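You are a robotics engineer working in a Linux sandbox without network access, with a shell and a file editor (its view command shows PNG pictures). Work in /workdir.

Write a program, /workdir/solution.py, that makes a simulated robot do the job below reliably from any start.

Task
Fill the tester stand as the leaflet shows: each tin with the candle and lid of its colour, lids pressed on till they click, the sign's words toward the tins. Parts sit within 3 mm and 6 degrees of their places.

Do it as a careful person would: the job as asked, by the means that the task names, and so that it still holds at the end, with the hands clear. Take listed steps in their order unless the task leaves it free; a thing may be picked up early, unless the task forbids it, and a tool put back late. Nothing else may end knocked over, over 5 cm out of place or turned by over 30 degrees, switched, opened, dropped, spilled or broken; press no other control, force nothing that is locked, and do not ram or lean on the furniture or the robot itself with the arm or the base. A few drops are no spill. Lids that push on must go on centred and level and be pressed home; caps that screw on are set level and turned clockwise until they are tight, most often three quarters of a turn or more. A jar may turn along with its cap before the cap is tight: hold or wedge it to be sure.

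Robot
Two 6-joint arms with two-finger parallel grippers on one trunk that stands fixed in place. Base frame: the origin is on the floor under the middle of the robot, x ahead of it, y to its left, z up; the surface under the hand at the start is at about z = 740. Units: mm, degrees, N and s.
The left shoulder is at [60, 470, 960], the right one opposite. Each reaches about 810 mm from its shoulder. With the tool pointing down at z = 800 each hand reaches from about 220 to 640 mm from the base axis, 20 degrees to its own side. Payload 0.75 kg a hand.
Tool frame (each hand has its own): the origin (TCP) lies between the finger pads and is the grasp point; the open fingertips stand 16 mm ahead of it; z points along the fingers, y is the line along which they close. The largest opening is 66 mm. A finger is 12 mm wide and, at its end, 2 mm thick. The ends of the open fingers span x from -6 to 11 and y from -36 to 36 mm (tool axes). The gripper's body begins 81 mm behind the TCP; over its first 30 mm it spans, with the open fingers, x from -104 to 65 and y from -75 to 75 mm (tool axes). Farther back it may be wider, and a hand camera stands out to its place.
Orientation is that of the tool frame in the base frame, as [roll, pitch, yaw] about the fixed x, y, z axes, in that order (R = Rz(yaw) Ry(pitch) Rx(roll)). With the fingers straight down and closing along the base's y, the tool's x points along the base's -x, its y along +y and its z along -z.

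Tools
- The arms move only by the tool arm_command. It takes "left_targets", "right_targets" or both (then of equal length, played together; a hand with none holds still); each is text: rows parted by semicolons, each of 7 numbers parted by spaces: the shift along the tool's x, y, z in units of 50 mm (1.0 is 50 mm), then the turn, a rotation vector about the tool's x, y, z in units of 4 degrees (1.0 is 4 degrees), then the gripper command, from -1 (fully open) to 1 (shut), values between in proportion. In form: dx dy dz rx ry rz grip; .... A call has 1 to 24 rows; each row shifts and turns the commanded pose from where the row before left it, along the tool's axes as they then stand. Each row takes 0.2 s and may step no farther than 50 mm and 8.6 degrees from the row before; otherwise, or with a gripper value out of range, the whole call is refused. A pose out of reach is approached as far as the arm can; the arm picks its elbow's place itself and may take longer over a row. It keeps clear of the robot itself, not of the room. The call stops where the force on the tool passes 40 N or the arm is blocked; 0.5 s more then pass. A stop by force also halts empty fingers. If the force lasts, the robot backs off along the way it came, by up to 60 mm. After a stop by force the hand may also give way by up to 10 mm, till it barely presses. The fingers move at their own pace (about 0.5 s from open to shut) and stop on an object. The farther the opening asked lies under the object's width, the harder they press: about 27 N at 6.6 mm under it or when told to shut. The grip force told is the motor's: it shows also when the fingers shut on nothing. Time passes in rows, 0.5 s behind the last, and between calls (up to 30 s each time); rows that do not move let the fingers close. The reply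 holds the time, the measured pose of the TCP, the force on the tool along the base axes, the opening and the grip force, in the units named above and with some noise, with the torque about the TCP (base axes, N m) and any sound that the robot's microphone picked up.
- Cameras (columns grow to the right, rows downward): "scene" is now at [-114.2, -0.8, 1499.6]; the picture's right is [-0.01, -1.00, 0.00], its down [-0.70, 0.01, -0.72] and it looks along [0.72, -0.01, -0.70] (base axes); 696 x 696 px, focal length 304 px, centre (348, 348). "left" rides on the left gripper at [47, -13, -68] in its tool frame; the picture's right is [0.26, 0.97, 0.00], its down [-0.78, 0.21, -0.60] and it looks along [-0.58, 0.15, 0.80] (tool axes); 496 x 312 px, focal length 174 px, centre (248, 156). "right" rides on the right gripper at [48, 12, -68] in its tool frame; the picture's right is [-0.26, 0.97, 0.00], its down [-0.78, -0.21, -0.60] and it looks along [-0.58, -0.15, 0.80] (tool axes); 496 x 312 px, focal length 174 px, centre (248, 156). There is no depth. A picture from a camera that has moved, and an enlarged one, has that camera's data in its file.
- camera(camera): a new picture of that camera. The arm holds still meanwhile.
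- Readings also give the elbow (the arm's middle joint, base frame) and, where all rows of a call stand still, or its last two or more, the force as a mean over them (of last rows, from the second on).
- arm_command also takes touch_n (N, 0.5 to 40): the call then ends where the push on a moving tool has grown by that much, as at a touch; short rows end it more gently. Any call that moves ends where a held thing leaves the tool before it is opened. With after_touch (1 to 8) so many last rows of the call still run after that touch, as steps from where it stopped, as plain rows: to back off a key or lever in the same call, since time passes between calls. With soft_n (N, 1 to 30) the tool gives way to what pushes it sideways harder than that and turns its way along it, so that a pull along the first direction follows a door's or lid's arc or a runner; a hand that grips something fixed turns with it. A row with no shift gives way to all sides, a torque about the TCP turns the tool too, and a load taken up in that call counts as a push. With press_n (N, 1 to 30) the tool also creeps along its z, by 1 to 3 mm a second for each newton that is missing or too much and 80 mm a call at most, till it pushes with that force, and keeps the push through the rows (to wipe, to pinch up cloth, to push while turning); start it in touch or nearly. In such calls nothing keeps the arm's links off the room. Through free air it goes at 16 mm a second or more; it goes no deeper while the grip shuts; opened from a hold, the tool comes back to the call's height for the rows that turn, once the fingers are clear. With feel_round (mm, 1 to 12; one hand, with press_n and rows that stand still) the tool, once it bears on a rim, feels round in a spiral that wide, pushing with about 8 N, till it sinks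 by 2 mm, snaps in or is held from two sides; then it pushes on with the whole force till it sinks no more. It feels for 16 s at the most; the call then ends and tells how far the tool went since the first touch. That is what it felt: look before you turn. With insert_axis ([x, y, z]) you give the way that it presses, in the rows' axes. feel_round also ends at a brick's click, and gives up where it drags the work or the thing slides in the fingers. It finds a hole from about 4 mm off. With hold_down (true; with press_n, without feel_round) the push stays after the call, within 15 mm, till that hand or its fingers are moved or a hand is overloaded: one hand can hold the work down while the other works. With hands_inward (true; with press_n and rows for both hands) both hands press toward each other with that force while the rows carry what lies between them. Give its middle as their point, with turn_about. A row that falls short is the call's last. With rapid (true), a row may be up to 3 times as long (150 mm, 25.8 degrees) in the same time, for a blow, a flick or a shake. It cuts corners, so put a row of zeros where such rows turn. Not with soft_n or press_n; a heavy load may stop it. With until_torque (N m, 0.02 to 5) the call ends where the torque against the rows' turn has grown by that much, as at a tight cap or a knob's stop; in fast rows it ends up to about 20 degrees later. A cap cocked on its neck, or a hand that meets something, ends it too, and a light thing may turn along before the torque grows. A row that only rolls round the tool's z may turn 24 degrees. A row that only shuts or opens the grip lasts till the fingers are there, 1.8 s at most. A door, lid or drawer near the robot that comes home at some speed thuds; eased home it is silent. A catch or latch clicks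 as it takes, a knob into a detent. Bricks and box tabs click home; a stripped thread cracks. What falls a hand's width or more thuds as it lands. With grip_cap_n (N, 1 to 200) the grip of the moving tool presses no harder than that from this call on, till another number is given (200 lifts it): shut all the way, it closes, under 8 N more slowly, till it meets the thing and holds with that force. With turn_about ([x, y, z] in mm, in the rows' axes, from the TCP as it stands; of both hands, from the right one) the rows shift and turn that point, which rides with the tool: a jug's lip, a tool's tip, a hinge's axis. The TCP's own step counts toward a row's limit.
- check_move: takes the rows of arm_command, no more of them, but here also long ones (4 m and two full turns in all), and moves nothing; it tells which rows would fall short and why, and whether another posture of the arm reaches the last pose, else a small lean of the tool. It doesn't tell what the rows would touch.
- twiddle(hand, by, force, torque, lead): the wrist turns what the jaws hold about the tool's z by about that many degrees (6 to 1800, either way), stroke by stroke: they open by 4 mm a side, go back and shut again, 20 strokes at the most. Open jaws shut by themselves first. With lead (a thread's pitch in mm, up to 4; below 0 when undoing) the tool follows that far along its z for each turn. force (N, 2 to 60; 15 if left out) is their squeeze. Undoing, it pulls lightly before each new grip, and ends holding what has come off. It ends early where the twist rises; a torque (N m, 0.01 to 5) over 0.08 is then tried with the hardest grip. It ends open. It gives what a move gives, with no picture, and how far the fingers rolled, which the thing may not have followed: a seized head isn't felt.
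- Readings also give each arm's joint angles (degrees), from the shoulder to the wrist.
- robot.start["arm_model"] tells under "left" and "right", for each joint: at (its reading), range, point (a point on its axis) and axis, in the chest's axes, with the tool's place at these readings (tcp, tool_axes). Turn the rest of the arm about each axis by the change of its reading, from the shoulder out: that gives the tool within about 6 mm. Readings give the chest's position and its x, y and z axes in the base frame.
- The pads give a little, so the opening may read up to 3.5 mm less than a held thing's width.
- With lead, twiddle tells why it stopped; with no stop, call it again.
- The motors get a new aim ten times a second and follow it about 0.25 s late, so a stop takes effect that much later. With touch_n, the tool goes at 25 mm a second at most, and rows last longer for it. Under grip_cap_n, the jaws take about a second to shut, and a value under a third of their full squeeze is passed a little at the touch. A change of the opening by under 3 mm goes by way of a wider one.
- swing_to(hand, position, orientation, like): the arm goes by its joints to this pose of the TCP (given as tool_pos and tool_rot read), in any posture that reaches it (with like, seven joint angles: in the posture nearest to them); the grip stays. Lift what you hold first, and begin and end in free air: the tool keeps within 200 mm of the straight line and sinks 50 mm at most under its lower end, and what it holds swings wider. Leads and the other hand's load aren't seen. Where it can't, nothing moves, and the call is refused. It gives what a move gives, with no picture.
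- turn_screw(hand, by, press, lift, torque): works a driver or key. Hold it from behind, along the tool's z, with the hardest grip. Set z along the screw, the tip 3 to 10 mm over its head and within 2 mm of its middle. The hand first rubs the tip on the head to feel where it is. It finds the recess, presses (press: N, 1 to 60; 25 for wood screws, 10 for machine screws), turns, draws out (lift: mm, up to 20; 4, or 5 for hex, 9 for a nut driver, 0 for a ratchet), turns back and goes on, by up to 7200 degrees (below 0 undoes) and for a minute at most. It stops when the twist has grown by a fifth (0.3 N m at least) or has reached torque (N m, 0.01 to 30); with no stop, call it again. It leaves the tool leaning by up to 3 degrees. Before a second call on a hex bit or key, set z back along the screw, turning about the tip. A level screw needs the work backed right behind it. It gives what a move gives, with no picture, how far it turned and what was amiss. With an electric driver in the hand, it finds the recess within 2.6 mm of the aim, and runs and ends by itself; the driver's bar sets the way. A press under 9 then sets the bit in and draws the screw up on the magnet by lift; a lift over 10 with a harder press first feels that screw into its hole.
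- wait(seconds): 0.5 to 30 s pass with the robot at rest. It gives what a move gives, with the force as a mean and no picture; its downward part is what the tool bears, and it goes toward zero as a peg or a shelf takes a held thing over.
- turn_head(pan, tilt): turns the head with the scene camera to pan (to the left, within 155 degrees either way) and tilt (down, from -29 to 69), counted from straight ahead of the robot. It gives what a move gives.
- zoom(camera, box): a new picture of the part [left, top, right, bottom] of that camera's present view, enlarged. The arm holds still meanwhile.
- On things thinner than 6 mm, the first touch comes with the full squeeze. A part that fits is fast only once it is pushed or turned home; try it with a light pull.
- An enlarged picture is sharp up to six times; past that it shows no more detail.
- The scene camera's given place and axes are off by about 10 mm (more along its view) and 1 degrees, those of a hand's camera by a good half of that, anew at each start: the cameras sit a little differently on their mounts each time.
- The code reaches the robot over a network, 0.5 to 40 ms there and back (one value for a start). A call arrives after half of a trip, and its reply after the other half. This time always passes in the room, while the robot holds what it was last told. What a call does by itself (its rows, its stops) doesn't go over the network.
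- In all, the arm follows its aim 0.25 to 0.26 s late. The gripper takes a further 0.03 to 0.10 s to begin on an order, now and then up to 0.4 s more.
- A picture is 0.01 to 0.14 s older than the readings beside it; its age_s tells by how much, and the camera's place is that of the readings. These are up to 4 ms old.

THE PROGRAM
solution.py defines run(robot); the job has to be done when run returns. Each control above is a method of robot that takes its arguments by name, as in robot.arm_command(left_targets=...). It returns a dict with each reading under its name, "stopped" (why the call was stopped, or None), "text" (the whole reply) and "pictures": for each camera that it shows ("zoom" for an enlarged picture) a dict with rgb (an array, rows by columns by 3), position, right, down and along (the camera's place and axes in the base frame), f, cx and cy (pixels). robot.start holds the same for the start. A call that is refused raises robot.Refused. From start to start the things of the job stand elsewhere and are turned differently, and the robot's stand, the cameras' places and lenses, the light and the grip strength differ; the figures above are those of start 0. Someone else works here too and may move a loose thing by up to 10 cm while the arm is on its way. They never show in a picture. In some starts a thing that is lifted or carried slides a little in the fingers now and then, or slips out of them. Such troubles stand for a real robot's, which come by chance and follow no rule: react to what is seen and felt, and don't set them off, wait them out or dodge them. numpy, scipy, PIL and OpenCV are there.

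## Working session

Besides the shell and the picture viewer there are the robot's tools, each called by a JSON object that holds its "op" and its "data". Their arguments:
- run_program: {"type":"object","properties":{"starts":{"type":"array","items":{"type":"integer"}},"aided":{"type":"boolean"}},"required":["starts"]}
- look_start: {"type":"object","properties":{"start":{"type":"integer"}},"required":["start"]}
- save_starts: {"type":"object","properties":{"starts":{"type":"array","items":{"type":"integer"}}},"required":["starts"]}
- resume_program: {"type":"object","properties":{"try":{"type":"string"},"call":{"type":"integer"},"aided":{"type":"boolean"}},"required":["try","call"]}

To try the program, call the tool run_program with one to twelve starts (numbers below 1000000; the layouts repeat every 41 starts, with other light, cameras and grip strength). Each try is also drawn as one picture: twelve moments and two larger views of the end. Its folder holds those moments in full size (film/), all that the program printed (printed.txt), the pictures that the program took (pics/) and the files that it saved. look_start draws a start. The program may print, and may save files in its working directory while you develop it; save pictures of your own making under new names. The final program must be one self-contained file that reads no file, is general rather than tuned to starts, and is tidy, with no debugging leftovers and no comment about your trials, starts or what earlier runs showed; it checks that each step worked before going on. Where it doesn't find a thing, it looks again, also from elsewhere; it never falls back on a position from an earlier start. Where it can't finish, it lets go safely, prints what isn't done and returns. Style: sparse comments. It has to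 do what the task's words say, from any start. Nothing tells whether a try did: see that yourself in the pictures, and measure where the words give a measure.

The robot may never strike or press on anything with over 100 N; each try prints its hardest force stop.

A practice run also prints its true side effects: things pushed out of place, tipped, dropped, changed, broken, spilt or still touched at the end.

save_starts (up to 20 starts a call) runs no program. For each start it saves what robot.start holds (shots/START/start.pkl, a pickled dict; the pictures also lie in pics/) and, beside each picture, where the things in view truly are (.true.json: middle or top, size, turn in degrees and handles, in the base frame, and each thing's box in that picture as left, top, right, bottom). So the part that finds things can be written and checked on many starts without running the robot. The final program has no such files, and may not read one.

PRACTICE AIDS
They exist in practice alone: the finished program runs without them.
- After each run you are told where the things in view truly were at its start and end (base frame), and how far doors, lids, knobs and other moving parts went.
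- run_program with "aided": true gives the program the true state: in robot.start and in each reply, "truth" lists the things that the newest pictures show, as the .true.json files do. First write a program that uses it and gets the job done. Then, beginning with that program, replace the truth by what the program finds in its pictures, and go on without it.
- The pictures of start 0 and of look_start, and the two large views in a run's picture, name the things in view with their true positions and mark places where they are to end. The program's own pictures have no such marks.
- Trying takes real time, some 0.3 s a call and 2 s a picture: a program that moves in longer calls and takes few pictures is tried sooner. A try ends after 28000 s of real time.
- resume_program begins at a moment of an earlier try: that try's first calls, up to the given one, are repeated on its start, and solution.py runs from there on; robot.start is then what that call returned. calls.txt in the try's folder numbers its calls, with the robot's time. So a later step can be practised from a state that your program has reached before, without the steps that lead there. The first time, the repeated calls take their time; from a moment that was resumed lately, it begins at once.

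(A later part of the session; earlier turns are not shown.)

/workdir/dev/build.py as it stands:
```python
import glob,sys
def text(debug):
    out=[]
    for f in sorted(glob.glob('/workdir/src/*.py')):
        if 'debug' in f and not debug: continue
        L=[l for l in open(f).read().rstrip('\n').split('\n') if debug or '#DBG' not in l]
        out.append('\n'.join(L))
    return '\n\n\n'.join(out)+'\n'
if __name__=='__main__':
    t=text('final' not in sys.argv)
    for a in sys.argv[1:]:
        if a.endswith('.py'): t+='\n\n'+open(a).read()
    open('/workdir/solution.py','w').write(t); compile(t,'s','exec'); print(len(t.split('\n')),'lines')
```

{"op": "run_program", "data": {"starts": [70,67,102,82,83,85,87,89,91,93]}}

```text
start 70: the program ran to its end; ended at 420 s after 333 calls; force stops 0; side effects: none; picture: runs/039_start70/film.png
truly, at the start (base frame, mm): tester stand middle [481.0, 60.0, 761.0], turned -1.0 degrees; pink tester tin middle [316.0, 166.0, 763.0], turned -4.0 degrees; pink tester candle middle [383.0, 310.0, 760.0], turned 142.0 degrees; purple tester tin middle [467.0, 297.0, 766.0], turned 102.0 degrees; purple tester candle middle [485.0, 165.0, 764.0], turned 21.0 degrees; green tester tin middle [352.0, -64.0, 767.0], turned -20.0 degrees; green tester candle middle [320.0, 81.0, 761.0], turned -75.0 degrees; scent sign middle [415.0, -188.0, 786.0], turned -90.0 degrees; pink tester lid middle [420.0, -388.0, 746.0], turned 132.0 degrees; purple tester lid middle [328.0, -188.0, 753.0], turned -86.0 degrees; green tester lid middle [412.0, -278.0, 755.0], turned -145.0 degrees; grey kit board middle [465.0, -20.0, 752.0], turned -90.0 degrees; tester stand leaflet middle [729.0, -16.0, 873.0],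 turned -85.0 degrees
truly, at the end (base frame, mm): tester stand middle [484.0, 64.0, 761.0], turned -1.0 degrees; pink tester tin middle [416.0, 52.0, 779.0], turned 20.0 degrees; purple tester tin middle [484.0, 49.0, 779.0], turned 13.0 degrees; green tester tin middle [552.0, 47.0, 779.0], turned 1.0 degrees; scent sign middle [485.0, 100.0, 794.0], turned -1.0 degrees; pink tester lid middle [416.0, 52.0, 793.0], turned 103.0 degrees; purple tester lid middle [484.0, 49.0, 793.0], turned -7.0 degrees; green tester lid middle [552.0, 47.0, 793.0], turned -126.0 degrees; brown shipping carton left bottom flap middle [340.0, -710.0, 749.0], turned to 0.0 degrees (shut 90.0, open 0.0); brown shipping carton front bottom flap middle [336.0, -745.0, 742.0], turned to 0.0 degrees (shut 90.0, open 0.0); brown shipping carton left wall middle [430.0, -710.0, 749.0], turned to 2.0 degrees (shut 90.0, open 0.0); purple t-shirt middle [515.0, 652.0, 773.0], its own corners (two of the hem, then the upper outer ends) [[489.0, 608.0, 775.0], [480.0, 631.0, 741.0], [522.0, 692.0, 741.0], [539.0, 535.0, 751.0]], the middle of its top edge [578.0, 646.0, 742.0], 18% lying open; brown shipping carton middle [430.0, -745.0, 742.0], turned -90.0 degrees; brown shipping carton left top flap middle [520.0, -710.0, 749.0], turned to 0.0 degrees (shut 90.0, open 0.0); brown shipping carton front top flap middle [524.0, -745.0, 742.0], turned to 0.0 degrees (shut 90.0, open 0.0); brown shipping carton back bottom flap middle [337.0, -915.0, 752.0], turned to 0.0 degrees (shut 90.0, open 0.0)
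truly, parts that move: brown shipping carton left bottom flap turns from 90 (shut) to 0 (open) degrees: 0 at the start, 0 to 0 on the way, 0 at the end; brown shipping carton front bottom flap turns from 90 (shut) to 0 (open) degrees: 0 at the start, 0 to 0 on the way, 0 at the end; brown shipping carton left wall turns from 90 (shut) to 0 (open) degrees: 2 at the start, 2 to 2 on the way, 2 at the end; brown shipping carton left top flap turns from 90 (shut) to 0 (open) degrees: 0 at the start, 0 to 0 on the way, 0 at the end; brown shipping carton front top flap turns from 90 (shut) to 0 (open) degrees: 0 at the start, 0 to 0 on the way, 0 at the end; brown shipping carton back bottom flap turns from 90 (shut) to 0 (open) degrees: 0 at the start, 0 to 0 on the way, 0 at the end

start 67: the program ran to its end; ended at 446 s after 370 calls; force stops 0; side effects: none; picture: runs/039_start67/film.png
truly, at the start (base frame, mm): tester stand middle [526.0, 24.0, 761.0], turned 89.0 degrees; pink tester tin middle [410.0, 340.0, 758.0], turned -148.0 degrees; pink tester candle middle [528.0, 196.0, 764.0], turned 152.0 degrees; purple tester tin middle [321.0, 42.0, 764.0], turned 3.0 degrees; purple tester candle middle [394.0, 134.0, 764.0], turned -62.0 degrees; green tester tin middle [297.0, 326.0, 758.0], turned 30.0 degrees; green tester candle middle [292.0, 181.0, 755.0], turned 93.0 degrees; scent sign middle [415.0, -188.0, 786.0], turned -90.0 degrees; pink tester lid middle [555.0, -181.0, 755.0], turned 3.0 degrees; purple tester lid middle [319.0, -45.0, 752.0], turned 160.0 degrees; green tester lid middle [577.0, -349.0, 751.0], turned 85.0 degrees; grey kit board middle [465.0, -20.0, 752.0], turned -90.0 degrees
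truly, at the end (base frame, mm): tester stand middle [526.0, 24.0, 761.0], turned 89.0 degrees; pink tester tin middle [538.0, -45.0, 779.0], turned 91.0 degrees; purple tester tin middle [539.0, 24.0, 779.0], turned 100.0 degrees; green tester tin middle [542.0, 91.0, 779.0], turned -73.0 degrees; scent sign middle [490.0, 25.0, 794.0], turned 88.0 degrees; pink tester lid middle [538.0, -45.0, 793.0], turned 3.0 degrees; purple tester lid middle [539.0, 24.0, 793.0], turned -119.0 degrees; green tester lid middle [542.0, 91.0, 793.0], turned -163.0 degrees; brown shipping carton left bottom flap middle [340.0, -710.0, 749.0], turned to 0.0 degrees (shut 90.0, open 0.0); brown shipping carton left wall middle [430.0, -710.0, 749.0], turned to 2.0 degrees (shut 90.0, open 0.0); brown shipping carton front bottom flap middle [336.0, -745.0, 742.0], turned to 0.0 degrees (shut 90.0, open 0.0); purple t-shirt middle [515.0, 652.0, 773.0], its own corners (two of the hem, then the upper outer ends) [[489.0, 608.0, 775.0], [480.0, 631.0, 741.0], [522.0, 692.0, 741.0], [540.0, 535.0, 751.0]], the middle of its top edge [578.0, 645.0, 742.0], 18% lying open; brown shipping carton middle [430.0, -745.0, 742.0], turned -90.0 degrees; brown shipping carton left top flap middle [520.0, -710.0, 749.0], turned to 0.0 degrees (shut 90.0, open 0.0); brown shipping carton front top flap middle [524.0, -745.0, 742.0], turned to 0.0 degrees (shut 90.0, open 0.0); brown shipping carton back bottom flap middle [336.0, -915.0, 752.0], turned to 0.0 degrees (shut 90.0, open 0.0)
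truly, parts that move: brown shipping carton left bottom flap turns from 90 (shut) to 0 (open) degrees: 0 at the start, 0 to 0 on the way, 0 at the end; brown shipping carton front bottom flap turns from 90 (shut) to 0 (open) degrees: 0 at the start, 0 to 0 on the way, 0 at the end; brown shipping carton left wall turns from 90 (shut) to 0 (open) degrees: 2 at the start, 2 to 2 on the way, 2 at the end; brown shipping carton left top flap turns from 90 (shut) to 0 (open) degrees: 0 at the start, 0 to 0 on the way, 0 at the end; brown shipping carton front top flap turns from 90 (shut) to 0 (open) degrees: 0 at the start, 0 to 0 on the way, 0 at the end; brown shipping carton back bottom flap turns from 90 (shut) to 0 (open) degrees: 0 at the start, 0 to 0 on the way, 0 at the end

start 102: the program ran to its end; ended at 459 s after 366 calls; force stops 0; side effects: none; picture: runs/039_start102/film.png
truly, at the start (base frame, mm): tester stand middle [550.0, -8.0, 761.0], turned 21.0 degrees; pink tester tin middle [657.0, 158.0, 764.0], turned 179.0 degrees; pink tester candle middle [625.0, 287.0, 764.0], turned 33.0 degrees; purple tester tin middle [361.0, 218.0, 763.0], turned 131.0 degrees; purple tester candle middle [495.0, 456.0, 755.0], turned -120.0 degrees; green tester tin middle [525.0, 263.0, 767.0], turned 103.0 degrees; green tester candle middle [336.0, 59.0, 755.0], turned -175.0 degrees; scent sign middle [465.0, -138.0, 786.0], turned -90.0 degrees; pink tester lid middle [469.0, -211.0, 755.0], turned -178.0 degrees; purple tester lid middle [536.0, 132.0, 755.0], turned -140.0 degrees; green tester lid middle [516.0, -366.0, 746.0], turned -150.0 degrees; grey kit board middle [515.0, 30.0, 752.0], turned -90.0 degrees
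truly, at the end (base frame, mm): tester stand middle [550.0, -6.0, 761.0], turned 22.0 degrees; pink tester tin middle [493.0, -44.0, 779.0], turned -170.0 degrees; pink tester candle middle [493.0, -44.0, 779.0], turned 25.0 degrees; purple tester tin middle [555.0, -20.0, 779.0], turned -127.0 degrees; green tester tin middle [619.0, 6.0, 779.0], turned -168.0 degrees; scent sign middle [537.0, 28.0, 794.0], turned 22.0 degrees; pink tester lid middle [493.0, -44.0, 793.0], turned -177.0 degrees; purple tester lid middle [555.0, -20.0, 793.0], turned -78.0 degrees; green tester lid middle [619.0, 6.0, 793.0], turned 141.0 degrees; brown shipping carton left bottom flap middle [390.0, -660.0, 749.0], turned to 0.0 degrees (shut 90.0, open 0.0); brown shipping carton front bottom flap middle [386.0, -695.0, 742.0], turned to 0.0 degrees (shut 90.0, open 0.0); brown shipping carton left wall middle [480.0, -660.0, 749.0], turned to 2.0 degrees (shut 90.0, open 0.0); brown shipping carton middle [480.0, -695.0, 742.0], turned -90.0 degrees; brown shipping carton left top flap middle [570.0, -660.0, 749.0], turned to 0.0 degrees (shut 90.0, open 0.0); purple t-shirt middle [565.0, 702.0, 773.0], its own corners (two of the hem, then the upper outer ends) [[539.0, 658.0, 775.0], [530.0, 681.0, 741.0], [572.0, 742.0, 741.0], [590.0, 585.0, 751.0]], the middle of its top edge [628.0, 695.0, 742.0], 18% lying open; brown shipping carton back bottom flap middle [386.0, -865.0, 752.0], turned to 0.0 degrees (shut 90.0, open 0.0)
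truly, parts that move: brown shipping carton left bottom flap turns from 90 (shut) to 0 (open) degrees: 0 at the start, 0 to 0 on the way, 0 at the end; brown shipping carton front bottom flap turns from 90 (shut) to 0 (open) degrees: 0 at the start, 0 to 0 on the way, 0 at the end; brown shipping carton left wall turns from 90 (shut) to 0 (open) degrees: 2 at the start, 2 to 2 on the way, 2 at the end; brown shipping carton back bottom flap turns from 90 (shut) to 0 (open) degrees: 0 at the start, 0 to 0 on the way, 0 at the end; brown shipping carton left top flap turns from 90 (shut) to 0 (open) degrees: 0 at the start, 0 to 0 on the way, 0 at the end; brown shipping carton front top flap turns from 90 (shut) to 0 (open) degrees: 0 at the start, 0 to 0 on the way, 0 at the end

start 82: the program ran to its end; ended at 440 s after 384 calls; force stops 0; side effects: none; picture: runs/039_start82/film.png
truly, at the start (base frame, mm): tester stand middle [540.0, -70.0, 761.0], turned -90.0 degrees; pink tester tin middle [573.0, 108.0, 767.0], turned 111.0 degrees; pink tester candle middle [408.0, 17.0, 764.0], turned -32.0 degrees; purple tester tin middle [362.0, -82.0, 763.0], turned -15.0 degrees; purple tester candle middle [550.0, 195.0, 764.0], turned -101.0 degrees; green tester tin middle [446.0, 189.0, 767.0], turned 72.0 degrees; green tester candle middle [444.0, -95.0, 764.0], turned 9.0 degrees; scent sign middle [465.0, -238.0, 786.0], turned -90.0 degrees; pink tester lid middle [388.0, -218.0, 755.0], turned 96.0 degrees; purple tester lid middle [643.0, -244.0, 755.0], turned 69.0 degrees; green tester lid middle [623.0, -404.0, 751.0], turned 121.0 degrees; grey kit board middle [515.0, -70.0, 752.0], turned -90.0 degrees
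truly, at the end (base frame, mm): tester stand middle [540.0, -71.0, 761.0], turned -90.0 degrees; pink tester tin middle [526.0, -2.0, 779.0], turned 101.0 degrees; pink tester candle middle [526.0, -1.0, 779.0], turned -11.0 degrees; purple tester tin middle [526.0, -70.0, 779.0], turned -96.0 degrees; purple tester candle middle [527.0, -69.0, 779.0], turned -137.0 degrees; green tester tin middle [525.0, -138.0, 779.0], turned 19.0 degrees; green tester candle middle [526.0, -138.0, 779.0], turned 0.0 degrees; scent sign middle [574.0, -71.0, 794.0], turned -90.0 degrees; pink tester lid middle [526.0, -2.0, 793.0], turned -172.0 degrees; purple tester lid middle [526.0, -70.0, 793.0], turned 153.0 degrees; green tester lid middle [525.0, -138.0, 793.0], turned -175.0 degrees; brown shipping carton left bottom flap middle [390.0, -760.0, 749.0], turned to 0.0 degrees (shut 90.0, open 0.0); brown shipping carton front bottom flap middle [386.0, -795.0, 742.0], turned to 0.0 degrees (shut 90.0, open 0.0); purple t-shirt middle [565.0, 602.0, 773.0], its own corners (two of the hem, then the upper outer ends) [[539.0, 558.0, 775.0], [530.0, 581.0, 741.0], [572.0, 642.0, 741.0], [590.0, 485.0, 751.0]], the middle of its top edge [628.0, 595.0, 742.0], 18% lying open; brown shipping carton left wall middle [480.0, -760.0, 749.0], turned to 2.0 degrees (shut 90.0, open 0.0); brown shipping carton middle [480.0, -795.0, 742.0], turned -90.0 degrees
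truly, parts that move: brown shipping carton left bottom flap turns from 90 (shut) to 0 (open) degrees: 0 at the start, 0 to 0 on the way, 0 at the end; brown shipping carton front bottom flap turns from 90 (shut) to 0 (open) degrees: 0 at the start, 0 to 0 on the way, 0 at the end; brown shipping carton left wall turns from 90 (shut) to 0 (open) degrees: 2 at the start, 2 to 2 on the way, 2 at the end; brown shipping carton left top flap turns from 90 (shut) to 0 (open) degrees: 0 at the start, 0 to 0 on the way, 0 at the end

start 83: the program ran to its end; ended at 447 s after 376 calls; force stops 0; side effects: none; picture: runs/039_start83/film.png
truly, at the start (base frame, mm): tester stand middle [507.0, -61.0, 761.0], turned 10.0 degrees; pink tester tin middle [550.0, 70.0, 767.0], turned 32.0 degrees; pink tester candle middle [312.0, 31.0, 761.0], turned 73.0 degrees; purple tester tin middle [395.0, 257.0, 767.0], turned 58.0 degrees; purple tester candle middle [640.0, 264.0, 755.0], turned 15.0 degrees; green tester tin middle [485.0, 277.0, 767.0], turned 155.0 degrees; green tester candle middle [310.0, 133.0, 760.0], turned -61.0 degrees; scent sign middle [403.0, -192.0, 786.0], turned -91.0 degrees; pink tester lid middle [356.0, -246.0, 755.0], turned 83.0 degrees; purple tester lid middle [387.0, -323.0, 755.0], turned -94.0 degrees; green tester lid middle [473.0, -306.0, 755.0], turned -156.0 degrees; grey kit board middle [456.0, -25.0, 752.0], turned -91.0 degrees
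truly, at the end (base frame, mm): tester stand middle [507.0, -61.0, 761.0], turned 10.0 degrees; pink tester tin middle [443.0, -86.0, 779.0], turned 42.0 degrees; pink tester candle middle [444.0, -86.0, 779.0], turned 32.0 degrees; purple tester tin middle [509.0, -75.0, 779.0], turned 135.0 degrees; purple tester candle middle [509.0, -75.0, 779.0], turned -49.0 degrees; green tester tin middle [577.0, -62.0, 779.0], turned 91.0 degrees; scent sign middle [500.0, -25.0, 794.0], turned 10.0 degrees; pink tester lid middle [443.0, -86.0, 793.0], turned 141.0 degrees; purple tester lid middle [509.0, -75.0, 793.0], turned -136.0 degrees; green tester lid middle [577.0, -62.0, 793.0], turned 160.0 degrees; brown shipping carton left bottom flap middle [340.0, -710.0, 749.0], turned to 0.0 degrees (shut 90.0, open 0.0); brown shipping carton front bottom flap middle [336.0, -745.0, 742.0], turned to 0.0 degrees (shut 90.0, open 0.0); brown shipping carton left wall middle [430.0, -710.0, 749.0], turned to 2.0 degrees (shut 90.0, open 0.0); purple t-shirt middle [515.0, 652.0, 773.0], its own corners (two of the hem, then the upper outer ends) [[489.0, 608.0, 775.0], [480.0, 631.0, 741.0], [522.0, 692.0, 741.0], [540.0, 535.0, 751.0]], the middle of its top edge [578.0, 645.0, 742.0], 18% lying open; brown shipping carton middle [430.0, -745.0, 742.0], turned -90.0 degrees; brown shipping carton left top flap middle [520.0, -710.0, 749.0], turned to 0.0 degrees (shut 90.0, open 0.0)
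truly, parts that move: brown shipping carton left bottom flap turns from 90 (shut) to 0 (open) degrees: 0 at the start, 0 to 0 on the way, 0 at the end; brown shipping carton front bottom flap turns from 90 (shut) to 0 (open) degrees: 0 at the start, 0 to 0 on the way, 0 at the end; brown shipping carton left wall turns from 90 (shut) to 0 (open) degrees: 2 at the start, 2 to 2 on the way, 2 at the end; brown shipping carton left top flap turns from 90 (shut) to 0 (open) degrees: 0 at the start, 0 to 0 on the way, 0 at the end
Setback: the purple candle is no longer where it was

start 85: the program ran to its end; ended at 414 s after 358 calls; force stops 0; side effects: none; picture: runs/039_start85/film.png
truly, at the start (base frame, mm): tester stand middle [540.0, -20.0, 761.0], turned -90.0 degrees; pink tester tin middle [417.0, 79.0, 767.0], turned -77.0 degrees; pink tester candle middle [334.0, 160.0, 755.0], turned 7.0 degrees; purple tester tin middle [633.0, -95.0, 767.0], turned 173.0 degrees; purple tester candle middle [610.0, 289.0, 764.0], turned -165.0 degrees; green tester tin middle [639.0, 194.0, 767.0], turned 148.0 degrees; green tester candle middle [502.0, 309.0, 760.0], turned -132.0 degrees; scent sign middle [465.0, -188.0, 786.0], turned -90.0 degrees; pink tester lid middle [448.0, -383.0, 746.0], turned -102.0 degrees; purple tester lid middle [435.0, -43.0, 755.0], turned 35.0 degrees; green tester lid middle [371.0, -157.0, 752.0], turned 75.0 degrees; grey kit board middle [515.0, -20.0, 752.0], turned -90.0 degrees
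truly, at the end (base frame, mm): tester stand middle [538.0, -21.0, 761.0], turned -90.0 degrees; pink tester tin middle [525.0, 47.0, 779.0], turned -35.0 degrees; pink tester candle middle [525.0, 47.0, 779.0], turned 73.0 degrees; purple tester tin middle [524.0, -21.0, 779.0], turned 160.0 degrees; purple tester candle middle [524.0, -22.0, 779.0], turned -157.0 degrees; green tester tin middle [524.0, -89.0, 779.0], turned 87.0 degrees; green tester candle middle [524.0, -88.0, 779.0], turned 152.0 degrees; scent sign middle [573.0, -21.0, 794.0], turned -90.0 degrees; pink tester lid middle [525.0, 47.0, 793.0], turned 35.0 degrees; purple tester lid middle [524.0, -21.0, 793.0], turned 54.0 degrees; green tester lid middle [524.0, -89.0, 793.0], turned -15.0 degrees; brown shipping carton left bottom flap middle [390.0, -710.0, 749.0], turned to 0.0 degrees (shut 90.0, open 0.0); brown shipping carton front bottom flap middle [386.0, -745.0, 742.0], turned to 0.0 degrees (shut 90.0, open 0.0); brown shipping carton left wall middle [480.0, -710.0, 749.0], turned to 2.0 degrees (shut 90.0, open 0.0); purple t-shirt middle [565.0, 652.0, 773.0], its own corners (two of the hem, then the upper outer ends) [[539.0, 608.0, 775.0], [530.0, 631.0, 741.0], [572.0, 692.0, 741.0], [589.0, 535.0, 751.0]], the middle of its top edge [628.0, 646.0, 742.0], 18% lying open; brown shipping carton left top flap middle [570.0, -710.0, 749.0], turned to 0.0 degrees (shut 90.0, open 0.0)
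truly, parts that move: brown shipping carton left bottom flap turns from 90 (shut) to 0 (open) degrees: 0 at the start, 0 to 0 on the way, 0 at the end; brown shipping carton front bottom flap turns from 90 (shut) to 0 (open) degrees: 0 at the start, 0 to 0 on the way, 0 at the end; brown shipping carton left wall turns from 90 (shut) to 0 (open) degrees: 2 at the start, 2 to 2 on the way, 2 at the end; brown shipping carton left top flap turns from 90 (shut) to 0 (open) degrees: 0 at the start, 0 to 0 on the way, 0 at the end

start 87: the program ran to its end; ended at 460 s after 382 calls; force stops 0; side effects: none; picture: runs/039_start87/film.png
truly, at the start (base frame, mm): tester stand middle [490.0, -20.0, 761.0], turned -90.0 degrees; pink tester tin middle [585.0, 229.0, 767.0], turned 81.0 degrees; pink tester candle middle [499.0, 193.0, 764.0], turned 52.0 degrees; purple tester tin middle [371.0, 163.0, 767.0], turned 121.0 degrees; purple tester candle middle [663.0, 367.0, 755.0], turned 90.0 degrees; green tester tin middle [389.0, -22.0, 767.0], turned 149.0 degrees; green tester candle middle [510.0, -183.0, 764.0], turned 162.0 degrees; scent sign middle [415.0, -188.0, 786.0], turned -90.0 degrees; pink tester lid middle [296.0, -60.0, 746.0], turned -90.0 degrees; purple tester lid middle [586.0, -142.0, 755.0], turned 81.0 degrees; green tester lid middle [613.0, -319.0, 751.0], turned -152.0 degrees; grey kit board middle [465.0, -20.0, 752.0], turned -90.0 degrees
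truly, at the end (base frame, mm): tester stand middle [491.0, -21.0, 761.0], turned -90.0 degrees; pink tester tin middle [477.0, 46.0, 779.0], turned 60.0 degrees; purple tester tin middle [477.0, -21.0, 779.0], turned 164.0 degrees; green tester tin middle [477.0, -88.0, 779.0], turned 134.0 degrees; scent sign middle [525.0, -21.0, 794.0], turned -90.0 degrees; pink tester lid middle [477.0, 46.0, 793.0], turned -95.0 degrees; purple tester lid middle [477.0, -21.0, 793.0], turned 96.0 degrees; green tester lid middle [477.0, -88.0, 793.0], turned -126.0 degrees; brown shipping carton left bottom flap middle [340.0, -710.0, 749.0], turned to 0.0 degrees (shut 90.0, open 0.0); brown shipping carton front bottom flap middle [336.0, -745.0, 742.0], turned to 0.0 degrees (shut 90.0, open 0.0); brown shipping carton left wall middle [430.0, -710.0, 749.0], turned to 2.0 degrees (shut 90.0, open 0.0); purple t-shirt middle [515.0, 652.0, 773.0], its own corners (two of the hem, then the upper outer ends) [[489.0, 608.0, 775.0], [480.0, 631.0, 741.0], [522.0, 692.0, 741.0], [540.0, 535.0, 751.0]], the middle of its top edge [578.0, 645.0, 742.0], 18% lying open; brown shipping carton left top flap middle [520.0, -710.0, 749.0], turned to 0.0 degrees (shut 90.0, open 0.0); brown shipping carton back bottom flap middle [336.0, -915.0, 752.0], turned to 0.0 degrees (shut 90.0, open 0.0); brown shipping carton back wall middle [430.0, -915.0, 752.0], turned to 178.0 degrees (shut 90.0, open 0.0); red tape gun middle [654.0, -579.0, 769.0], turned -80.0 degrees
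truly, parts that move: brown shipping carton left bottom flap turns from 90 (shut) to 0 (open) degrees: 0 at the start, 0 to 0 on the way, 0 at the end; brown shipping carton front bottom flap turns from 90 (shut) to 0 (open) degrees: 0 at the start, 0 to 0 on the way, 0 at the end; brown shipping carton left wall turns from 90 (shut) to 0 (open) degrees: 2 at the start, 2 to 2 on the way, 2 at the end; brown shipping carton left top flap turns from 90 (shut) to 0 (open) degrees: 0 at the start, 0 to 0 on the way, 0 at the end; brown shipping carton back bottom flap turns from 90 (shut) to 0 (open) degrees: 0 at the start, 0 to 0 on the way, 0 at the end; brown shipping carton back wall turns from 90 (shut) to 0 (open) degrees: 178 at the start, 178 to 178 on the way, 178 at the end

start 89: the program ran to its end; ended at 374 s after 316 calls; force stops 0; side effects: none; picture: runs/039_start89/film.png
truly, at the start (base frame, mm): tester stand middle [415.0, 4.0, 761.0], turned -22.0 degrees; pink tester tin middle [393.0, 181.0, 767.0], turned 10.0 degrees; pink tester candle middle [315.0, 330.0, 764.0], turned -46.0 degrees; purple tester tin middle [425.0, 284.0, 767.0], turned -90.0 degrees; purple tester candle middle [640.0, 291.0, 755.0], turned 94.0 degrees; green tester tin middle [303.0, 185.0, 767.0], turned 25.0 degrees; green tester candle middle [465.0, 360.0, 760.0], turned -46.0 degrees; scent sign middle [365.0, -138.0, 786.0], turned -90.0 degrees; pink tester lid middle [487.0, -235.0, 755.0], turned 159.0 degrees; purple tester lid middle [495.0, -140.0, 755.0], turned 90.0 degrees; green tester lid middle [312.0, -285.0, 754.0], turned 130.0 degrees; grey kit board middle [415.0, 30.0, 752.0], turned -90.0 degrees; tester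 stand leaflet middle [686.0, -32.0, 873.0], turned -96.0 degrees
truly, at the end (base frame, mm): tester stand middle [415.0, 5.0, 761.0], turned -22.0 degrees; pink tester tin middle [347.0, 17.0, 779.0], turned -7.0 degrees; purple tester tin middle [410.0, -8.0, 779.0], turned -131.0 degrees; green tester tin middle [473.0, -33.0, 779.0], turned 109.0 degrees; scent sign middle [428.0, 38.0, 794.0], turned -21.0 degrees; pink tester lid middle [347.0, 17.0, 793.0], turned 166.0 degrees; purple tester lid middle [410.0, -8.0, 793.0], turned 94.0 degrees; green tester lid middle [473.0, -33.0, 793.0], turned -102.0 degrees; brown shipping carton left bottom flap middle [290.0, -660.0, 749.0], turned to 0.0 degrees (shut 90.0, open 0.0); brown shipping carton left wall middle [380.0, -660.0, 749.0], turned to 2.0 degrees (shut 90.0, open 0.0); brown shipping carton front bottom flap middle [286.0, -695.0, 742.0], turned to 0.0 degrees (shut 90.0, open 0.0); brown shipping carton middle [380.0, -695.0, 742.0], turned -90.0 degrees; purple t-shirt middle [465.0, 702.0, 773.0], its own corners (two of the hem, then the upper outer ends) [[439.0, 658.0, 775.0], [430.0, 681.0, 741.0], [472.0, 742.0, 741.0], [489.0, 585.0, 751.0]], the middle of its top edge [528.0, 696.0, 742.0], 18% lying open; brown shipping carton left top flap middle [470.0, -660.0, 749.0], turned to 0.0 degrees (shut 90.0, open 0.0); brown shipping carton front top flap middle [474.0, -695.0, 742.0], turned to 0.0 degrees (shut 90.0, open 0.0); brown shipping carton back bottom flap middle [287.0, -865.0, 752.0], turned to 0.0 degrees (shut 90.0, open 0.0)
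truly, parts that move: brown shipping carton left bottom flap turns from 90 (shut) to 0 (open) degrees: 0 at the start, 0 to 0 on the way, 0 at the end; brown shipping carton left wall turns from 90 (shut) to 0 (open) degrees: 2 at the start, 2 to 2 on the way, 2 at the end; brown shipping carton front bottom flap turns from 90 (shut) to 0 (open) degrees: 0 at the start, 0 to 0 on the way, 0 at the end; brown shipping carton left top flap turns from 90 (shut) to 0 (open) degrees: 0 at the start, 0 to 0 on the way, 0 at the end; brown shipping carton front top flap turns from 90 (shut) to 0 (open) degrees: 0 at the start, 0 to 0 on the way, 0 at the end; brown shipping carton back bottom flap turns from 90 (shut) to 0 (open) degrees: 0 at the start, 0 to 0 on the way, 0 at the end
Setback: the purple tin is no longer where it was

start 91: the program ran to its end; ended at 375 s after 307 calls; force stops 0; side effects: none; picture: runs/039_start91/film.png
truly, at the start (base frame, mm): tester stand middle [418.0, 83.0, 761.0], turned 88.0 degrees; pink tester tin middle [608.0, 11.0, 764.0], turned 1.0 degrees; pink tester candle middle [334.0, 329.0, 762.0], turned -169.0 degrees; purple tester tin middle [560.0, 140.0, 767.0], turned -167.0 degrees; purple tester candle middle [541.0, 420.0, 760.0], turned -32.0 degrees; green tester tin middle [482.0, 309.0, 767.0], turned 53.0 degrees; green tester candle middle [576.0, 298.0, 764.0], turned -3.0 degrees; scent sign middle [413.0, -75.0, 786.0], turned -91.0 degrees; pink tester lid middle [553.0, -295.0, 746.0], turned 5.0 degrees; purple tester lid middle [527.0, -129.0, 755.0], turned -78.0 degrees; green tester lid middle [385.0, -162.0, 755.0], turned -37.0 degrees; grey kit board middle [467.0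, 92.0, 752.0], turned -91.0 degrees
truly, at the end (base frame, mm): tester stand middle [421.0, 82.0, 761.0], turned 88.0 degrees; pink tester tin middle [433.0, 14.0, 779.0], turned 39.0 degrees; purple tester tin middle [435.0, 82.0, 779.0], turned 176.0 degrees; green tester tin middle [437.0, 149.0, 779.0], turned 32.0 degrees; scent sign middle [384.0, 84.0, 794.0], turned 88.0 degrees; pink tester lid middle [433.0, 14.0, 793.0], turned 38.0 degrees; purple tester lid middle [435.0, 82.0, 793.0], turned -34.0 degrees; green tester lid middle [437.0, 149.0, 793.0], turned -130.0 degrees; brown shipping carton left bottom flap middle [340.0, -660.0, 749.0], turned to 0.0 degrees (shut 90.0, open 0.0); brown shipping carton front bottom flap middle [336.0, -695.0, 742.0], turned to 0.0 degrees (shut 90.0, open 0.0); brown shipping carton left wall middle [430.0, -660.0, 749.0], turned to 2.0 degrees (shut 90.0, open 0.0); brown shipping carton middle [430.0, -695.0, 742.0], turned -90.0 degrees; purple t-shirt middle [515.0, 702.0, 773.0], its own corners (two of the hem, then the upper outer ends) [[489.0, 658.0, 775.0], [480.0, 681.0, 741.0], [522.0, 742.0, 741.0], [540.0, 585.0, 751.0]], the middle of its top edge [578.0, 695.0, 742.0], 18% lying open; brown shipping carton left top flap middle [520.0, -660.0, 749.0], turned to 0.0 degrees (shut 90.0, open 0.0); brown shipping carton front top flap middle [524.0, -695.0, 742.0], turned to 0.0 degrees (shut 90.0, open 0.0); brown shipping carton back bottom flap middle [336.0, -865.0, 752.0], turned to 0.0 degrees (shut 90.0, open 0.0)
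truly, parts that move: brown shipping carton left bottom flap turns from 90 (shut) to 0 (open) degrees: 0 at the start, 0 to 0 on the way, 0 at the end; brown shipping carton front bottom flap turns from 90 (shut) to 0 (open) degrees: 0 at the start, 0 to 0 on the way, 0 at the end; brown shipping carton left wall turns from 90 (shut) to 0 (open) degrees: 2 at the start, 2 to 2 on the way, 2 at the end; brown shipping carton left top flap turns from 90 (shut) to 0 (open) degrees: 0 at the start, 0 to 0 on the way, 0 at the end; brown shipping carton front top flap turns from 90 (shut) to 0 (open) degrees: 0 at the start, 0 to 0 on the way, 0 at the end; brown shipping carton back bottom flap turns from 90 (shut) to 0 (open) degrees: 0 at the start, 0 to 0 on the way, 0 at the end

start 93: the program ran to its end; ended at 358 s after 315 calls; force stops 0; side effects: none; picture: runs/039_start93/film.png
truly, at the start (base frame, mm): tester stand middle [417.0, -55.0, 760.0], turned -3.0 degrees; pink tester tin middle [602.0, 2.0, 767.0], turned -102.0 degrees; pink tester candle middle [469.0, 263.0, 760.0], turned 57.0 degrees; purple tester tin middle [344.0, 241.0, 758.0], turned 160.0 degrees; purple tester candle middle [531.0, 131.0, 764.0], turned 27.0 degrees; green tester tin middle [640.0, 257.0, 763.0], turned -148.0 degrees; green tester candle middle [344.0, 66.0, 755.0], turned -33.0 degrees; scent sign middle [465.0, -238.0, 786.0], turned -90.0 degrees; pink tester lid middle [504.0, -480.0, 746.0], turned -144.0 degrees; purple tester lid middle [630.0, -221.0, 755.0], turned 72.0 degrees; green tester lid middle [632.0, -127.0, 755.0], turned -2.0 degrees; grey kit board middle [515.0, -70.0, 752.0], turned -90.0 degrees
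truly, at the end (base frame, mm): tester stand middle [417.0, -54.0, 760.0], turned -6.0 degrees; pink tester tin middle [348.0, -61.0, 776.0], turned -88.0 degrees; pink tester candle middle [347.0, -61.0, 776.0], turned -51.0 degrees; purple tester tin middle [415.0, -67.0, 778.0], turned 68.0 degrees; purple tester candle middle [415.0, -67.0, 778.0], turned -6.0 degrees; green tester tin middle [482.0, -74.0, 779.0], turned 131.0 degrees; scent sign middle [419.0, -18.0, 793.0], turned -5.0 degrees; pink tester lid middle [347.0, -61.0, 790.0], turned -63.0 degrees; purple tester lid middle [415.0, -67.0, 792.0], turned 97.0 degrees; green tester lid middle [482.0, -74.0, 793.0], turned -26.0 degrees; brown shipping carton left bottom flap middle [390.0, -760.0, 749.0], turned to 0.0 degrees (shut 90.0, open 0.0); purple t-shirt middle [565.0, 602.0, 773.0], its own corners (two of the hem, then the upper outer ends) [[539.0, 558.0, 775.0], [530.0, 581.0, 741.0], [572.0, 642.0, 741.0], [590.0, 485.0, 751.0]], the middle of its top edge [628.0, 595.0, 742.0], 18% lying open; brown shipping carton front bottom flap middle [386.0, -795.0, 742.0], turned to 0.0 degrees (shut 90.0, open 0.0); brown shipping carton left wall middle [480.0, -760.0, 749.0], turned to 2.0 degrees (shut 90.0, open 0.0); brown shipping carton middle [480.0, -795.0, 742.0], turned -90.0 degrees; brown shipping carton left top flap middle [570.0, -760.0, 749.0], turned to 0.0 degrees (shut 90.0, open 0.0)
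truly, parts that move: brown shipping carton left bottom flap turns from 90 (shut) to 0 (open) degrees: 0 at the start, 0 to 0 on the way, 0 at the end; brown shipping carton front bottom flap turns from 90 (shut) to 0 (open) degrees: 0 at the start, 0 to 0 on the way, 0 at the end; brown shipping carton left wall turns from 90 (shut) to 0 (open) degrees: 2 at the start, 2 to 2 on the way, 2 at the end; brown shipping carton left top flap turns from 90 (shut) to 0 (open) degrees: 0 at the start, 0 to 0 on the way, 0 at the end
```

```bash
cd /workdir/dev; python3 st.py 039; for d in ../runs/039*; do echo $d $(grep -c RELOOK $d/out.txt) $(grep -c RECENTRE $d/out.txt) snaps $(grep -c 'lowered.*snap' $d/out.txt); done
```

```text
039_start67 369 calls; like [0.0, 0.0, 0.63] | 5 SCOUT purple tin; 13 inspect purple tin 0.01; 13 CHECK purple tin False [0. 0. 0.]; 15 look ['0', '0.0']; 15 TUMBLED purple tin 0.26 [559. 544. 765.] 50; 17 TUMBLED purple tin 0.48 [315. 37. 764.] 16; 149 relay pink candle; 290 relay green lid
039_start70 332 calls; like [0.47, 0.64, 0.64] | 26 look ['56', '0.39']; 68 felt -0.8 5.7 h0.3; 198 relay green lid
039_start82 383 calls; like [0.51, 0.55, 0.56] | 98 relay green tin; 184 relay purple candle; 236 held[1.6 -0 3.9 0 0.1 -0]0.94; 381 CHECK sign True [ 1.1 -0.2 3.1]
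039_start83 375 calls; like [0.66, 0.67, 0.68] | 24 relay green tin; 182 look ['0', '0.0']; 182 relay purple candle; 199 inspect purple candle 0.33; 199 SETBACK the purple candle is no longer where it was; 203 found purple candle 0.92 [499. 50. 761.] 0
039_start85 357 calls; like [0.5, 0.5, 0.5] | 90 relay green tin; 198 relay green candle; 334 held[4.2 -0.4 0.2 0.2 3.4 -0.4]0.95
039_start87 381 calls; like [0.6, 0.6, 0.6] | 111 CHECK green tin True [ 0.5 -1.5 0.8]; 124 look ['0', '0.0']; 126 held[1.3 0.1 3.5 -0.5 0.1 0.1]0.94; 302 held[1.3 -0.5 -0.1 -0.1 2.9 -0.3]0.79; 315 felt 3.0 2.5 h6.7; 318 held[9.1 -0.2 -3.5 0.2 9.7 -0.2]0.66; 334 felt 4.7 2.9 h4.3; 338 inspect sign 0.32; 338 CHECK sign False [0. 0. 0.]; 339 SCOUT sign; 344 CHECK sign True [10.9 3.5 16.9]; 374 felt 4.0 -1.7 h1.9
039_start89 315 calls; like [0.54, 0.61, 0.64] | 43 inspect purple tin 0.04; 43 SETBACK the purple tin is no longer where it was; 46 found purple tin 0.76 [350. 229. 767.] 0; 120 held[1.1 -0.1 4.8 -0.1 -1.8 0]0.93; 146 look ['0', '0.0']; 220 felt 2.2 -1.1 h-0.5
039_start91 306 calls; like [0.53, 0.54, 0.54] | 299 felt 2.0 -0.7 h1.0; 303 inspect sign 0.41; 303 CHECK sign True [0.5 0.1 3.6]
039_start93 314 calls; like [0.37, 0.65, 0.72] | 
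039_start102 365 calls; like [0.64, 0.66, 0.68] | 134 held[5.3 0.5 4.7 -1.1 0.1 0.1]0.86; 162 held[1.8 0 4.2 -0 -2.3 0.4]0.97; 232 felt 2.7 0.1 h-0.1; 309 relay sign
../runs/039_start102 0 0 snaps 3
../runs/039_start67 0 0 snaps 3
../runs/039_start70 1 1 snaps 3
../runs/039_start82 0 1 snaps 3
../runs/039_start83 1 0 snaps 3
../runs/039_start85 0 0 snaps 3
../runs/039_start87 1 0 snaps 3
../runs/039_start89 0 0 snaps 3
../runs/039_start91 0 0 snaps 3
../runs/039_start93 0 0 snaps 3
```

```bash
cd /workdir/dev; python3 build.py final; sed -n 1,400p ../solution.py
```

```text
1850 lines
"""Fills the candle tester stand: tins, then candles, then lids, then the sign.

Poses are 4x4 matrices in mm. The kit's parts are tracked by fitting their edges to the pictures,
which also tells where each hand truly is.
"""
import contextlib
import itertools

import cv2
import numpy as np
from scipy.spatial.transform import Rotation

TABLE_Z = 740.0
BOARD_Z = 749.0
BOARD_HALF = np.array([310.0, 130.0])
COLOURS = ('pink', 'purple', 'green')  # left to right on the leaflet, slot at the back
SIZES = {'tin': (26.0, 36.0), 'candle': (23.5, 24.0), 'lid': (28.5, 12.0)}  # radius, height
SEAT_IN_TIN = {'candle': 3.0, 'lid': 26.0}
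TIN_WALL = 1.2
LID_FILLET = 1.5
STAND_HALF = (106.0, 50.0)
STAND_TOP = 24.0
CHAMFER = 1.5
POCKETS = {c: np.array([68.0 * (i - 1), -14.0]) for i, c in enumerate(COLOURS)}
POCKET_RADIUS = 26.6
POCKET_FLOOR = 12.0
SLOT_Y = 36.0
SLOT_HALF = (28.6, 2.3)
SLOT_FLOOR = 10.0
SIGN_HALF = (28.0, 2.0)
SIGN_HEIGHT = 70.0
HOLDER_FLOOR, HOLDER_DEPTH = 2.0, 13.0
FULL_GAP = 66.0
PINCH = np.array([4.1, 0.0, 15.0])  # where the toed-in fingertips meet, in the tool frame
EX, EY, EZ = np.eye(3)


class Setback(Exception):
    """A step did not work out and may be tried again."""


def turn(vector):
    return cv2.Rodrigues(np.radians(np.asarray(vector, float)))[0]


def turn_vector(R):
    return Rotation.from_matrix(R[:3, :3]).as_rotvec(degrees=True)


def pose(p=(0, 0, 0), R=None):
    T = np.eye(4)
    T[:3, 3] = p
    if R is not None:
        T[:3, :3] = R[:3, :3]
    return T


def inv(T):
    return pose(-T[:3, :3].T @ T[:3, 3], T[:3, :3].T)


def apply(T, X):
    return np.asarray(X, float) @ T[:3, :3].T + T[:3, 3]


def shifted(T, d):
    return pose(T[:3, 3] + d, T)


def nudged(T, x):
    return pose(T[:3, 3] + x[:3], turn(x[3:]) @ T[:3, :3])


def offset(A, B):
    """The nudge that takes B to A."""
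    return np.r_[A[:3, 3] - B[:3, 3], turn_vector(A[:3, :3] @ B[:3, :3].T)]


def norm(v):
    return np.linalg.norm(v, axis=-1)


def unit(v):
    return v / (np.linalg.norm(v, axis=-1, keepdims=True) + 1e-12)


def angle(a, b):
    return np.degrees(np.arccos(np.clip(unit(a) @ unit(b), -1, 1)))


def align(a, b):
    return turn(unit(np.cross(a, b)) * angle(a, b))


def upright(T):
    return abs(T[2, 2]) > 0.7


def way_up(T):
    return np.sign(T[2, 2]) * T[:3, 2] if upright(T) else EZ


def spread(shift, twist, R=np.eye(3)):
    """Covariance of a nudge, from its deviations along and about the axes R."""
    C = np.zeros((6, 6))
    for k, s in ((0, shift), (3, twist)):
        C[k:k + 3, k:k + 3] = R[:3, :3] @ np.diag(np.ones(3) * np.square(s)) @ R[:3, :3].T
    return C


def lattice(lo, hi, step):
    return np.array(list(itertools.product(*(np.linspace(a, b, int(abs(b - a) / step) + 2) for a, b in zip(lo, hi)))))


def score_of(entry):
    return entry[0]


def best_first(scored):
    return sorted(scored, key=score_of, reverse=True)


PINK, PURPLE, GREEN, WOOD, GREY, BLACK, DARK, ANY = range(8)
LOST, LOOSE, HELD, SEATED = 'lost', 'loose', 'held', 'seated'


def edge_rows(X, tangent, inward, material, outline=True, shade=0, weight=1.0):
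    """Edge samples: point, step to the next one, direction to the inside, and the inside's look."""
    E = np.empty((len(X), 13))
    E[:, :3], E[:, 3:6], E[:, 6:9] = X, tangent, inward
    E[:, 9:] = material, outline, shade, weight
    return E


def segment(a, b, inward, material, step=1.5, **look):
    a, b = np.asarray(a, float), np.asarray(b, float)
    n = max(2, int(norm(b - a) / step))
    return edge_rows(a + (np.arange(n)[:, None] + 0.5) / n * (b - a), (b - a) / n, inward, material, **look)


def rectangle(centre, u, v, material, **look):
    centre = np.asarray(centre, float)
    return [segment(centre + a - b, centre + a + b, -unit(a), material, **look)
            for a, b in ((u, v), (-u, v), (v, u), (-v, u))]


def spokes(n):
    a = np.arange(n) * 2 * np.pi / n
    return np.c_[np.cos(a), np.sin(a), np.zeros(n)]


RING = spokes(120)
RING_STEP = np.cross(EZ, RING) * 2 * np.pi / len(RING)


def box_sides(lo, hi, eye):
    """The sides of a box's faces: their ends, then the normal and slant of that face and of the next one."""
    centre, half = np.add(hi, lo) / 2, np.subtract(hi, lo) / 2
    faces = [(n, unit(eye - centre - n * half) @ n) for n in (EX, EY, EZ, -EX, -EY, -EZ)]
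    for (n, slant), (m, next_slant) in itertools.permutations(faces, 2):
        if slant > max(next_slant, 0) and not n @ m:
            middle, along = centre + (n + m) * half, (1 - np.abs(n + m)) * half
            yield middle - along, middle + along, n, slant, m, next_slant


def box_solid(lo, hi):
    """Convex solids are rows (n, d) of planes, with n.x + d < 0 inside."""
    return np.r_[np.c_[np.eye(3), -np.asarray(hi, float)], np.c_[-np.eye(3), lo]]


def hidden_by(solid, eye, X, margin):
    start = solid[:, :3] @ eye + solid[:, 3] - margin
    rate = (X - eye) @ solid[:, :3].T
    rate[np.abs(rate) < 1e-9] = 1e-9
    t = -start / rate
    return np.where(rate < 0, t, 0).max(1) < np.where(rate > 0, t, 1).min(1).clip(max=1)


class Thing:
    kind = colour = material = state = carrier = None
    tumbled = clicked = False
    height, likeness = 0.0, 1.0

    def __init__(self, T):
        self.T = T

    @property
    def T(self):
        return self.carrier.T @ self.local if self.carrier else self.local

    @T.setter
    def T(self, T):
        self.local = inv(self.carrier.T) @ T if self.carrier else T

    def moves_with(self, body):
        return self is body or bool(self.carrier and self.carrier.moves_with(body))

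    @property
    def p(self):
        return self.T[:3, 3]

    @property
    def axis(self):
        return self.T[:3, 2]

    @property
    def middle(self):
        return self.p + self.axis * self.height / 2

    @property
    def name(self):
        return f'{self.colour} {self.kind}' if self.colour else self.kind

    def centred(self, middle, R):
        return pose(middle, R) @ pose(-self.height / 2 * EZ)

    def distance(self, X):
        return (apply(inv(self.T), X) @ self.solid[:, :3].T + self.solid[:, 3]).max(-1)

    def hides(self, eye, X, margin=0.0):
        return hidden_by(self.solid, apply(inv(self.T), eye), apply(inv(self.T), X), margin)

    def covers(self, eye, X, margin):
        """Like hides, but what lies in an open tin stays in sight."""
        return self.hides(eye, X, margin)

    def painted(self, eye, X):
        """Which of the rays from eye to X meet the thing's own colour."""
        return self.hides(eye, X)


class Board(Thing):
    kind = 'board'
    solid = box_solid([*-BOARD_HALF, TABLE_Z - BOARD_Z], [*BOARD_HALF, 0])

    def edges(self, eye):
        return rectangle([0, 0, 0], BOARD_HALF[0] * EX, BOARD_HALF[1] * EY, GREY, step=4)


class Round(Thing):
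    """A tin, candle or lid; the origin is the middle of its underside."""

    def __init__(self, kind, colour, T):
        super().__init__(T)
        self.kind, self.colour = kind, colour
        self.radius, self.height = SIZES[kind]
        self.material, self.lying_rise = COLOURS.index(colour), self.radius
        self.points = np.vstack([self.radius * spokes(16) + z * EZ for z in (0, self.height)])
        self.solid = np.r_[np.c_[spokes(24), np.full(24, -self.radius)], [[0, 0, 1, -self.height], [0, 0, -1, 0]]]

    def through_mouth(self, eye, X, margin=0.0):
        eye, X = apply(inv(self.T), eye), apply(inv(self.T), X)
        mouth = eye + (X - eye) * (self.height - eye[2]) / np.minimum(X[:, 2:] - eye[2], -1e-6)
        return (norm(mouth[:, :2]) < self.radius - margin) & (self.kind == 'tin' and eye[2] > self.height)

    def covers(self, eye, X, margin):
        return self.hides(eye, X, margin) & ~(self.through_mouth(eye, X, margin + TIN_WALL) & (self.distance(X) < -2))

    def painted(self, eye, X):
        return self.hides(eye, X) & ~self.through_mouth(eye, X)

    def edges(self, eye):
        r, h, paint = self.radius, self.height, self.material
        near = RING @ eye > r
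        top, step = r * RING + h * EZ, r * RING_STEP
        if self.kind == 'lid':
            core = top - LID_FILLET * (RING + EZ)
            ray = eye - core
            top = core + LID_FILLET * unit(np.abs(ray[:, 2:]) * RING + np.abs((ray * RING).sum(1))[:, None] * EZ)
        out = []
        for rim, up, facing in ((top, EZ, eye[2] > h), (r * RING, -EZ, eye[2] < 0)):
            hollow = self.kind == ('tin' if up[2] > 0 else 'lid')
            if not facing:
                out.append(edge_rows(rim, step, -RING - up, paint)[near])
            elif hollow:
                out.append(edge_rows(rim - TIN_WALL * RING, step, -RING - up, ANY, outline=False, shade=-1, weight=0.4)[~near])
                out.append(edge_rows(rim, step, RING - up, paint)[near])
            else:
                out.append(edge_rows(rim, step, -RING - up, paint)[~near])
                if self.kind == 'candle':
                    out.append(edge_rows(rim, step, up - RING, paint, outline=False, shade=1)[near])
        if norm(eye[:2]) > r:
            for sign in (-1, 1):
                n = turn(sign * np.degrees(np.arccos(r / norm(eye[:2]))) * EZ) @ unit(eye * [1, 1, 0])
                out.append(segment(r * n + EZ, r * n + (h - 1.5) * EZ, -n, paint))
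        return out


class Stand(Thing):
    kind, height = 'stand', STAND_TOP
    corners = ([-STAND_HALF[0], -STAND_HALF[1], 2.0], [*STAND_HALF, STAND_TOP])
    solid = box_solid(*corners)

    def markings(self):
        """The labels and the slot, which have the colours of parts."""
        return [Block(self.T @ pose([0, -STAND_HALF[1], 13]), box_solid([-98, 0, -7.5], [98, 1, 7.5]), ANY),
                Block(self.T @ pose([0, SLOT_Y, STAND_TOP]), box_solid([-30, -4, -1], [30, 4, 0]), ANY)]

    def edges(self, eye):
        out = [segment(a, b, -n - m, WOOD, outline=next_slant <= 0)
               for a, b, n, _, m, next_slant in box_sides(*self.corners, eye) if m[2] >= 0]
        lip = STAND_TOP - CHAMFER
        for paint, (x, y) in enumerate(POCKETS.values()):
            ring, step = POCKET_RADIUS * RING + [x, y, 0], POCKET_RADIUS * RING_STEP
            far = (unit(eye - ring) * RING).sum(1) < -0.15
            out.append(edge_rows(ring + lip * EZ, step, -RING - EZ, WOOD, outline=False, shade=-1)[far])
            floor = ring + POCKET_FLOOR * EZ
            mouth = floor + (eye - floor) * (lip - POCKET_FLOOR) / max(eye[2] - POCKET_FLOOR, 1)
            seen = far & (norm(mouth[:, :2] - [x, y]) < POCKET_RADIUS - 2)
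            out.append(edge_rows(floor, step, -RING - EZ, WOOD, outline=False, shade=1, weight=0.4)[seen])
            if eye[1] < -STAND_HALF[1] - 0.25 * norm(eye - [x, -STAND_HALF[1], 13]):
                out += rectangle([x, -STAND_HALF[1], 13], 30 * EX, 7.5 * EZ, paint, weight=0.4)
        centre = np.array([0, SLOT_Y, lip])
        for E in rectangle(centre, SLOT_HALF[0] * EX, SLOT_HALF[1] * EY, ANY, outline=False, shade=-1, weight=0.6):
            low = ((eye - E[:, :3]) * (E[:, 6:9] + EZ)).sum(1) < 0
            E[low, :3] += CHAMFER * (EZ - E[low, 6:9])
            if abs(eye[1] - SLOT_Y) < 2.5 * (eye[2] - STAND_TOP):
                out.append(E)
        return out


class Sign(Thing):
    """The origin is the middle of its lower edge; the words face along -y."""
    kind = 'sign'
    material = BLACK
    (radius, lying_rise), height = SIGN_HALF, SIGN_HEIGHT
    corners = ([-SIGN_HALF[0], -SIGN_HALF[1], 0], [*SIGN_HALF, SIGN_HEIGHT])
    solid, points = box_solid(*corners), lattice(*corners, 20)

    def painted(self, eye, X):
        lo, hi = self.corners
        return Block(self.T, box_solid(lo + HOLDER_DEPTH * upright(self.T) * EZ, hi)).hides(eye, X)

    def edges(self, eye):
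        """Seen at a low slant, a face mirrors the room instead of looking black, and the edge looks thinner."""
        out = []
        for a, b, n, slant, m, next_slant in box_sides(*np.multiply(self.corners, [1, 0.93, 1]), eye):
            weight = 3 if a[1] != b[1] else 1
            if slant > 0.3 and next_slant <= 0:
                out.append(segment(a, b, -m, BLACK, shade=-1, weight=weight))
            elif slant > 0.3 and next_slant < 0.25 and m[1]:
                out.append(segment(a, b, -m, BLACK, outline=False, shade=-1, weight=0.6))
            elif next_slant <= 0:
                out.append(segment(a, b, -n - m, ANY, outline=False, shade=-1, weight=0.3 * weight))
        return out


class Block(Thing):
    """Something that only hides things and is in the way."""
    kind = 'block'

    def __init__(self, T, solid, material=None):
        super().__init__(T)
        self.solid, self.material = solid, material

    def edges(self, eye):
        return []


def holder_under(sign):
    return Block(sign.T, box_solid([-36, -12, -HOLDER_FLOOR], [36, 12, HOLDER_DEPTH]))


def finger_section(back, gap, side):
    """A finger's corners that far behind its tip: inner and outer on the -x side, then on the +x side."""
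    inner, outer = gap / 2 + 0.1 * back, gap / 2 + 1.95 + 0.437 * back
    lo = -0.74 - 0.361 * back
    xy = [(lo, inner), (lo, outer), (9.1 + 0.26 * back, inner), (8.98 + 0.202 * back, outer)]
    return np.array([(x, side * y, 16 - back) for x, y in xy])


def finger_blocks(T, gap):
    out = []
    for side in (-1, 1):
        wedge = np.array([[0, 0, 1, -16], [0, 0, -1, -45], [-1, 0, 0.361, -6.52], [1, 0, 0.25, -13.1],
                          [0, -side, -0.1, gap / 2 + 1.6], [0, side, 0.437, -gap / 2 - 8.94]])
        ys = sorted((side * (gap / 2 + 4), side * (gap / 2 + 38)))
        out += [Block(T, wedge), Block(T, box_solid([-24, ys[0], -90], [31, ys[1], -37]))]
    return out


class Fingers(Thing):
    kind = 'fingers'

    def __init__(self, gap):
        super().__init__(pose())
        self.gap = gap

    def edges(self, eye):
        out = []
        for side in (-1, 1):
            tip, a, b, c = (finger_section(back, self.gap, side) for back in (0, 2, 36, 55))
            out += [segment(a[0], c[0], EX + side * EY, BLACK, shade=-1),
                    segment(tip[0] + EX, tip[2] - EX, side * EY - EZ, BLACK, step=1, shade=-1, weight=2),
                    segment(a[3], b[3], -EX - side * EY, BLACK, shade=-1)]
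        return out


PURE_HUES = ((322, 369), (245, 322), (80, 175))
WARM_HUES = ((318, 376), (245, 374), (56, 175))  # light from the wood tints the parts' sides
```

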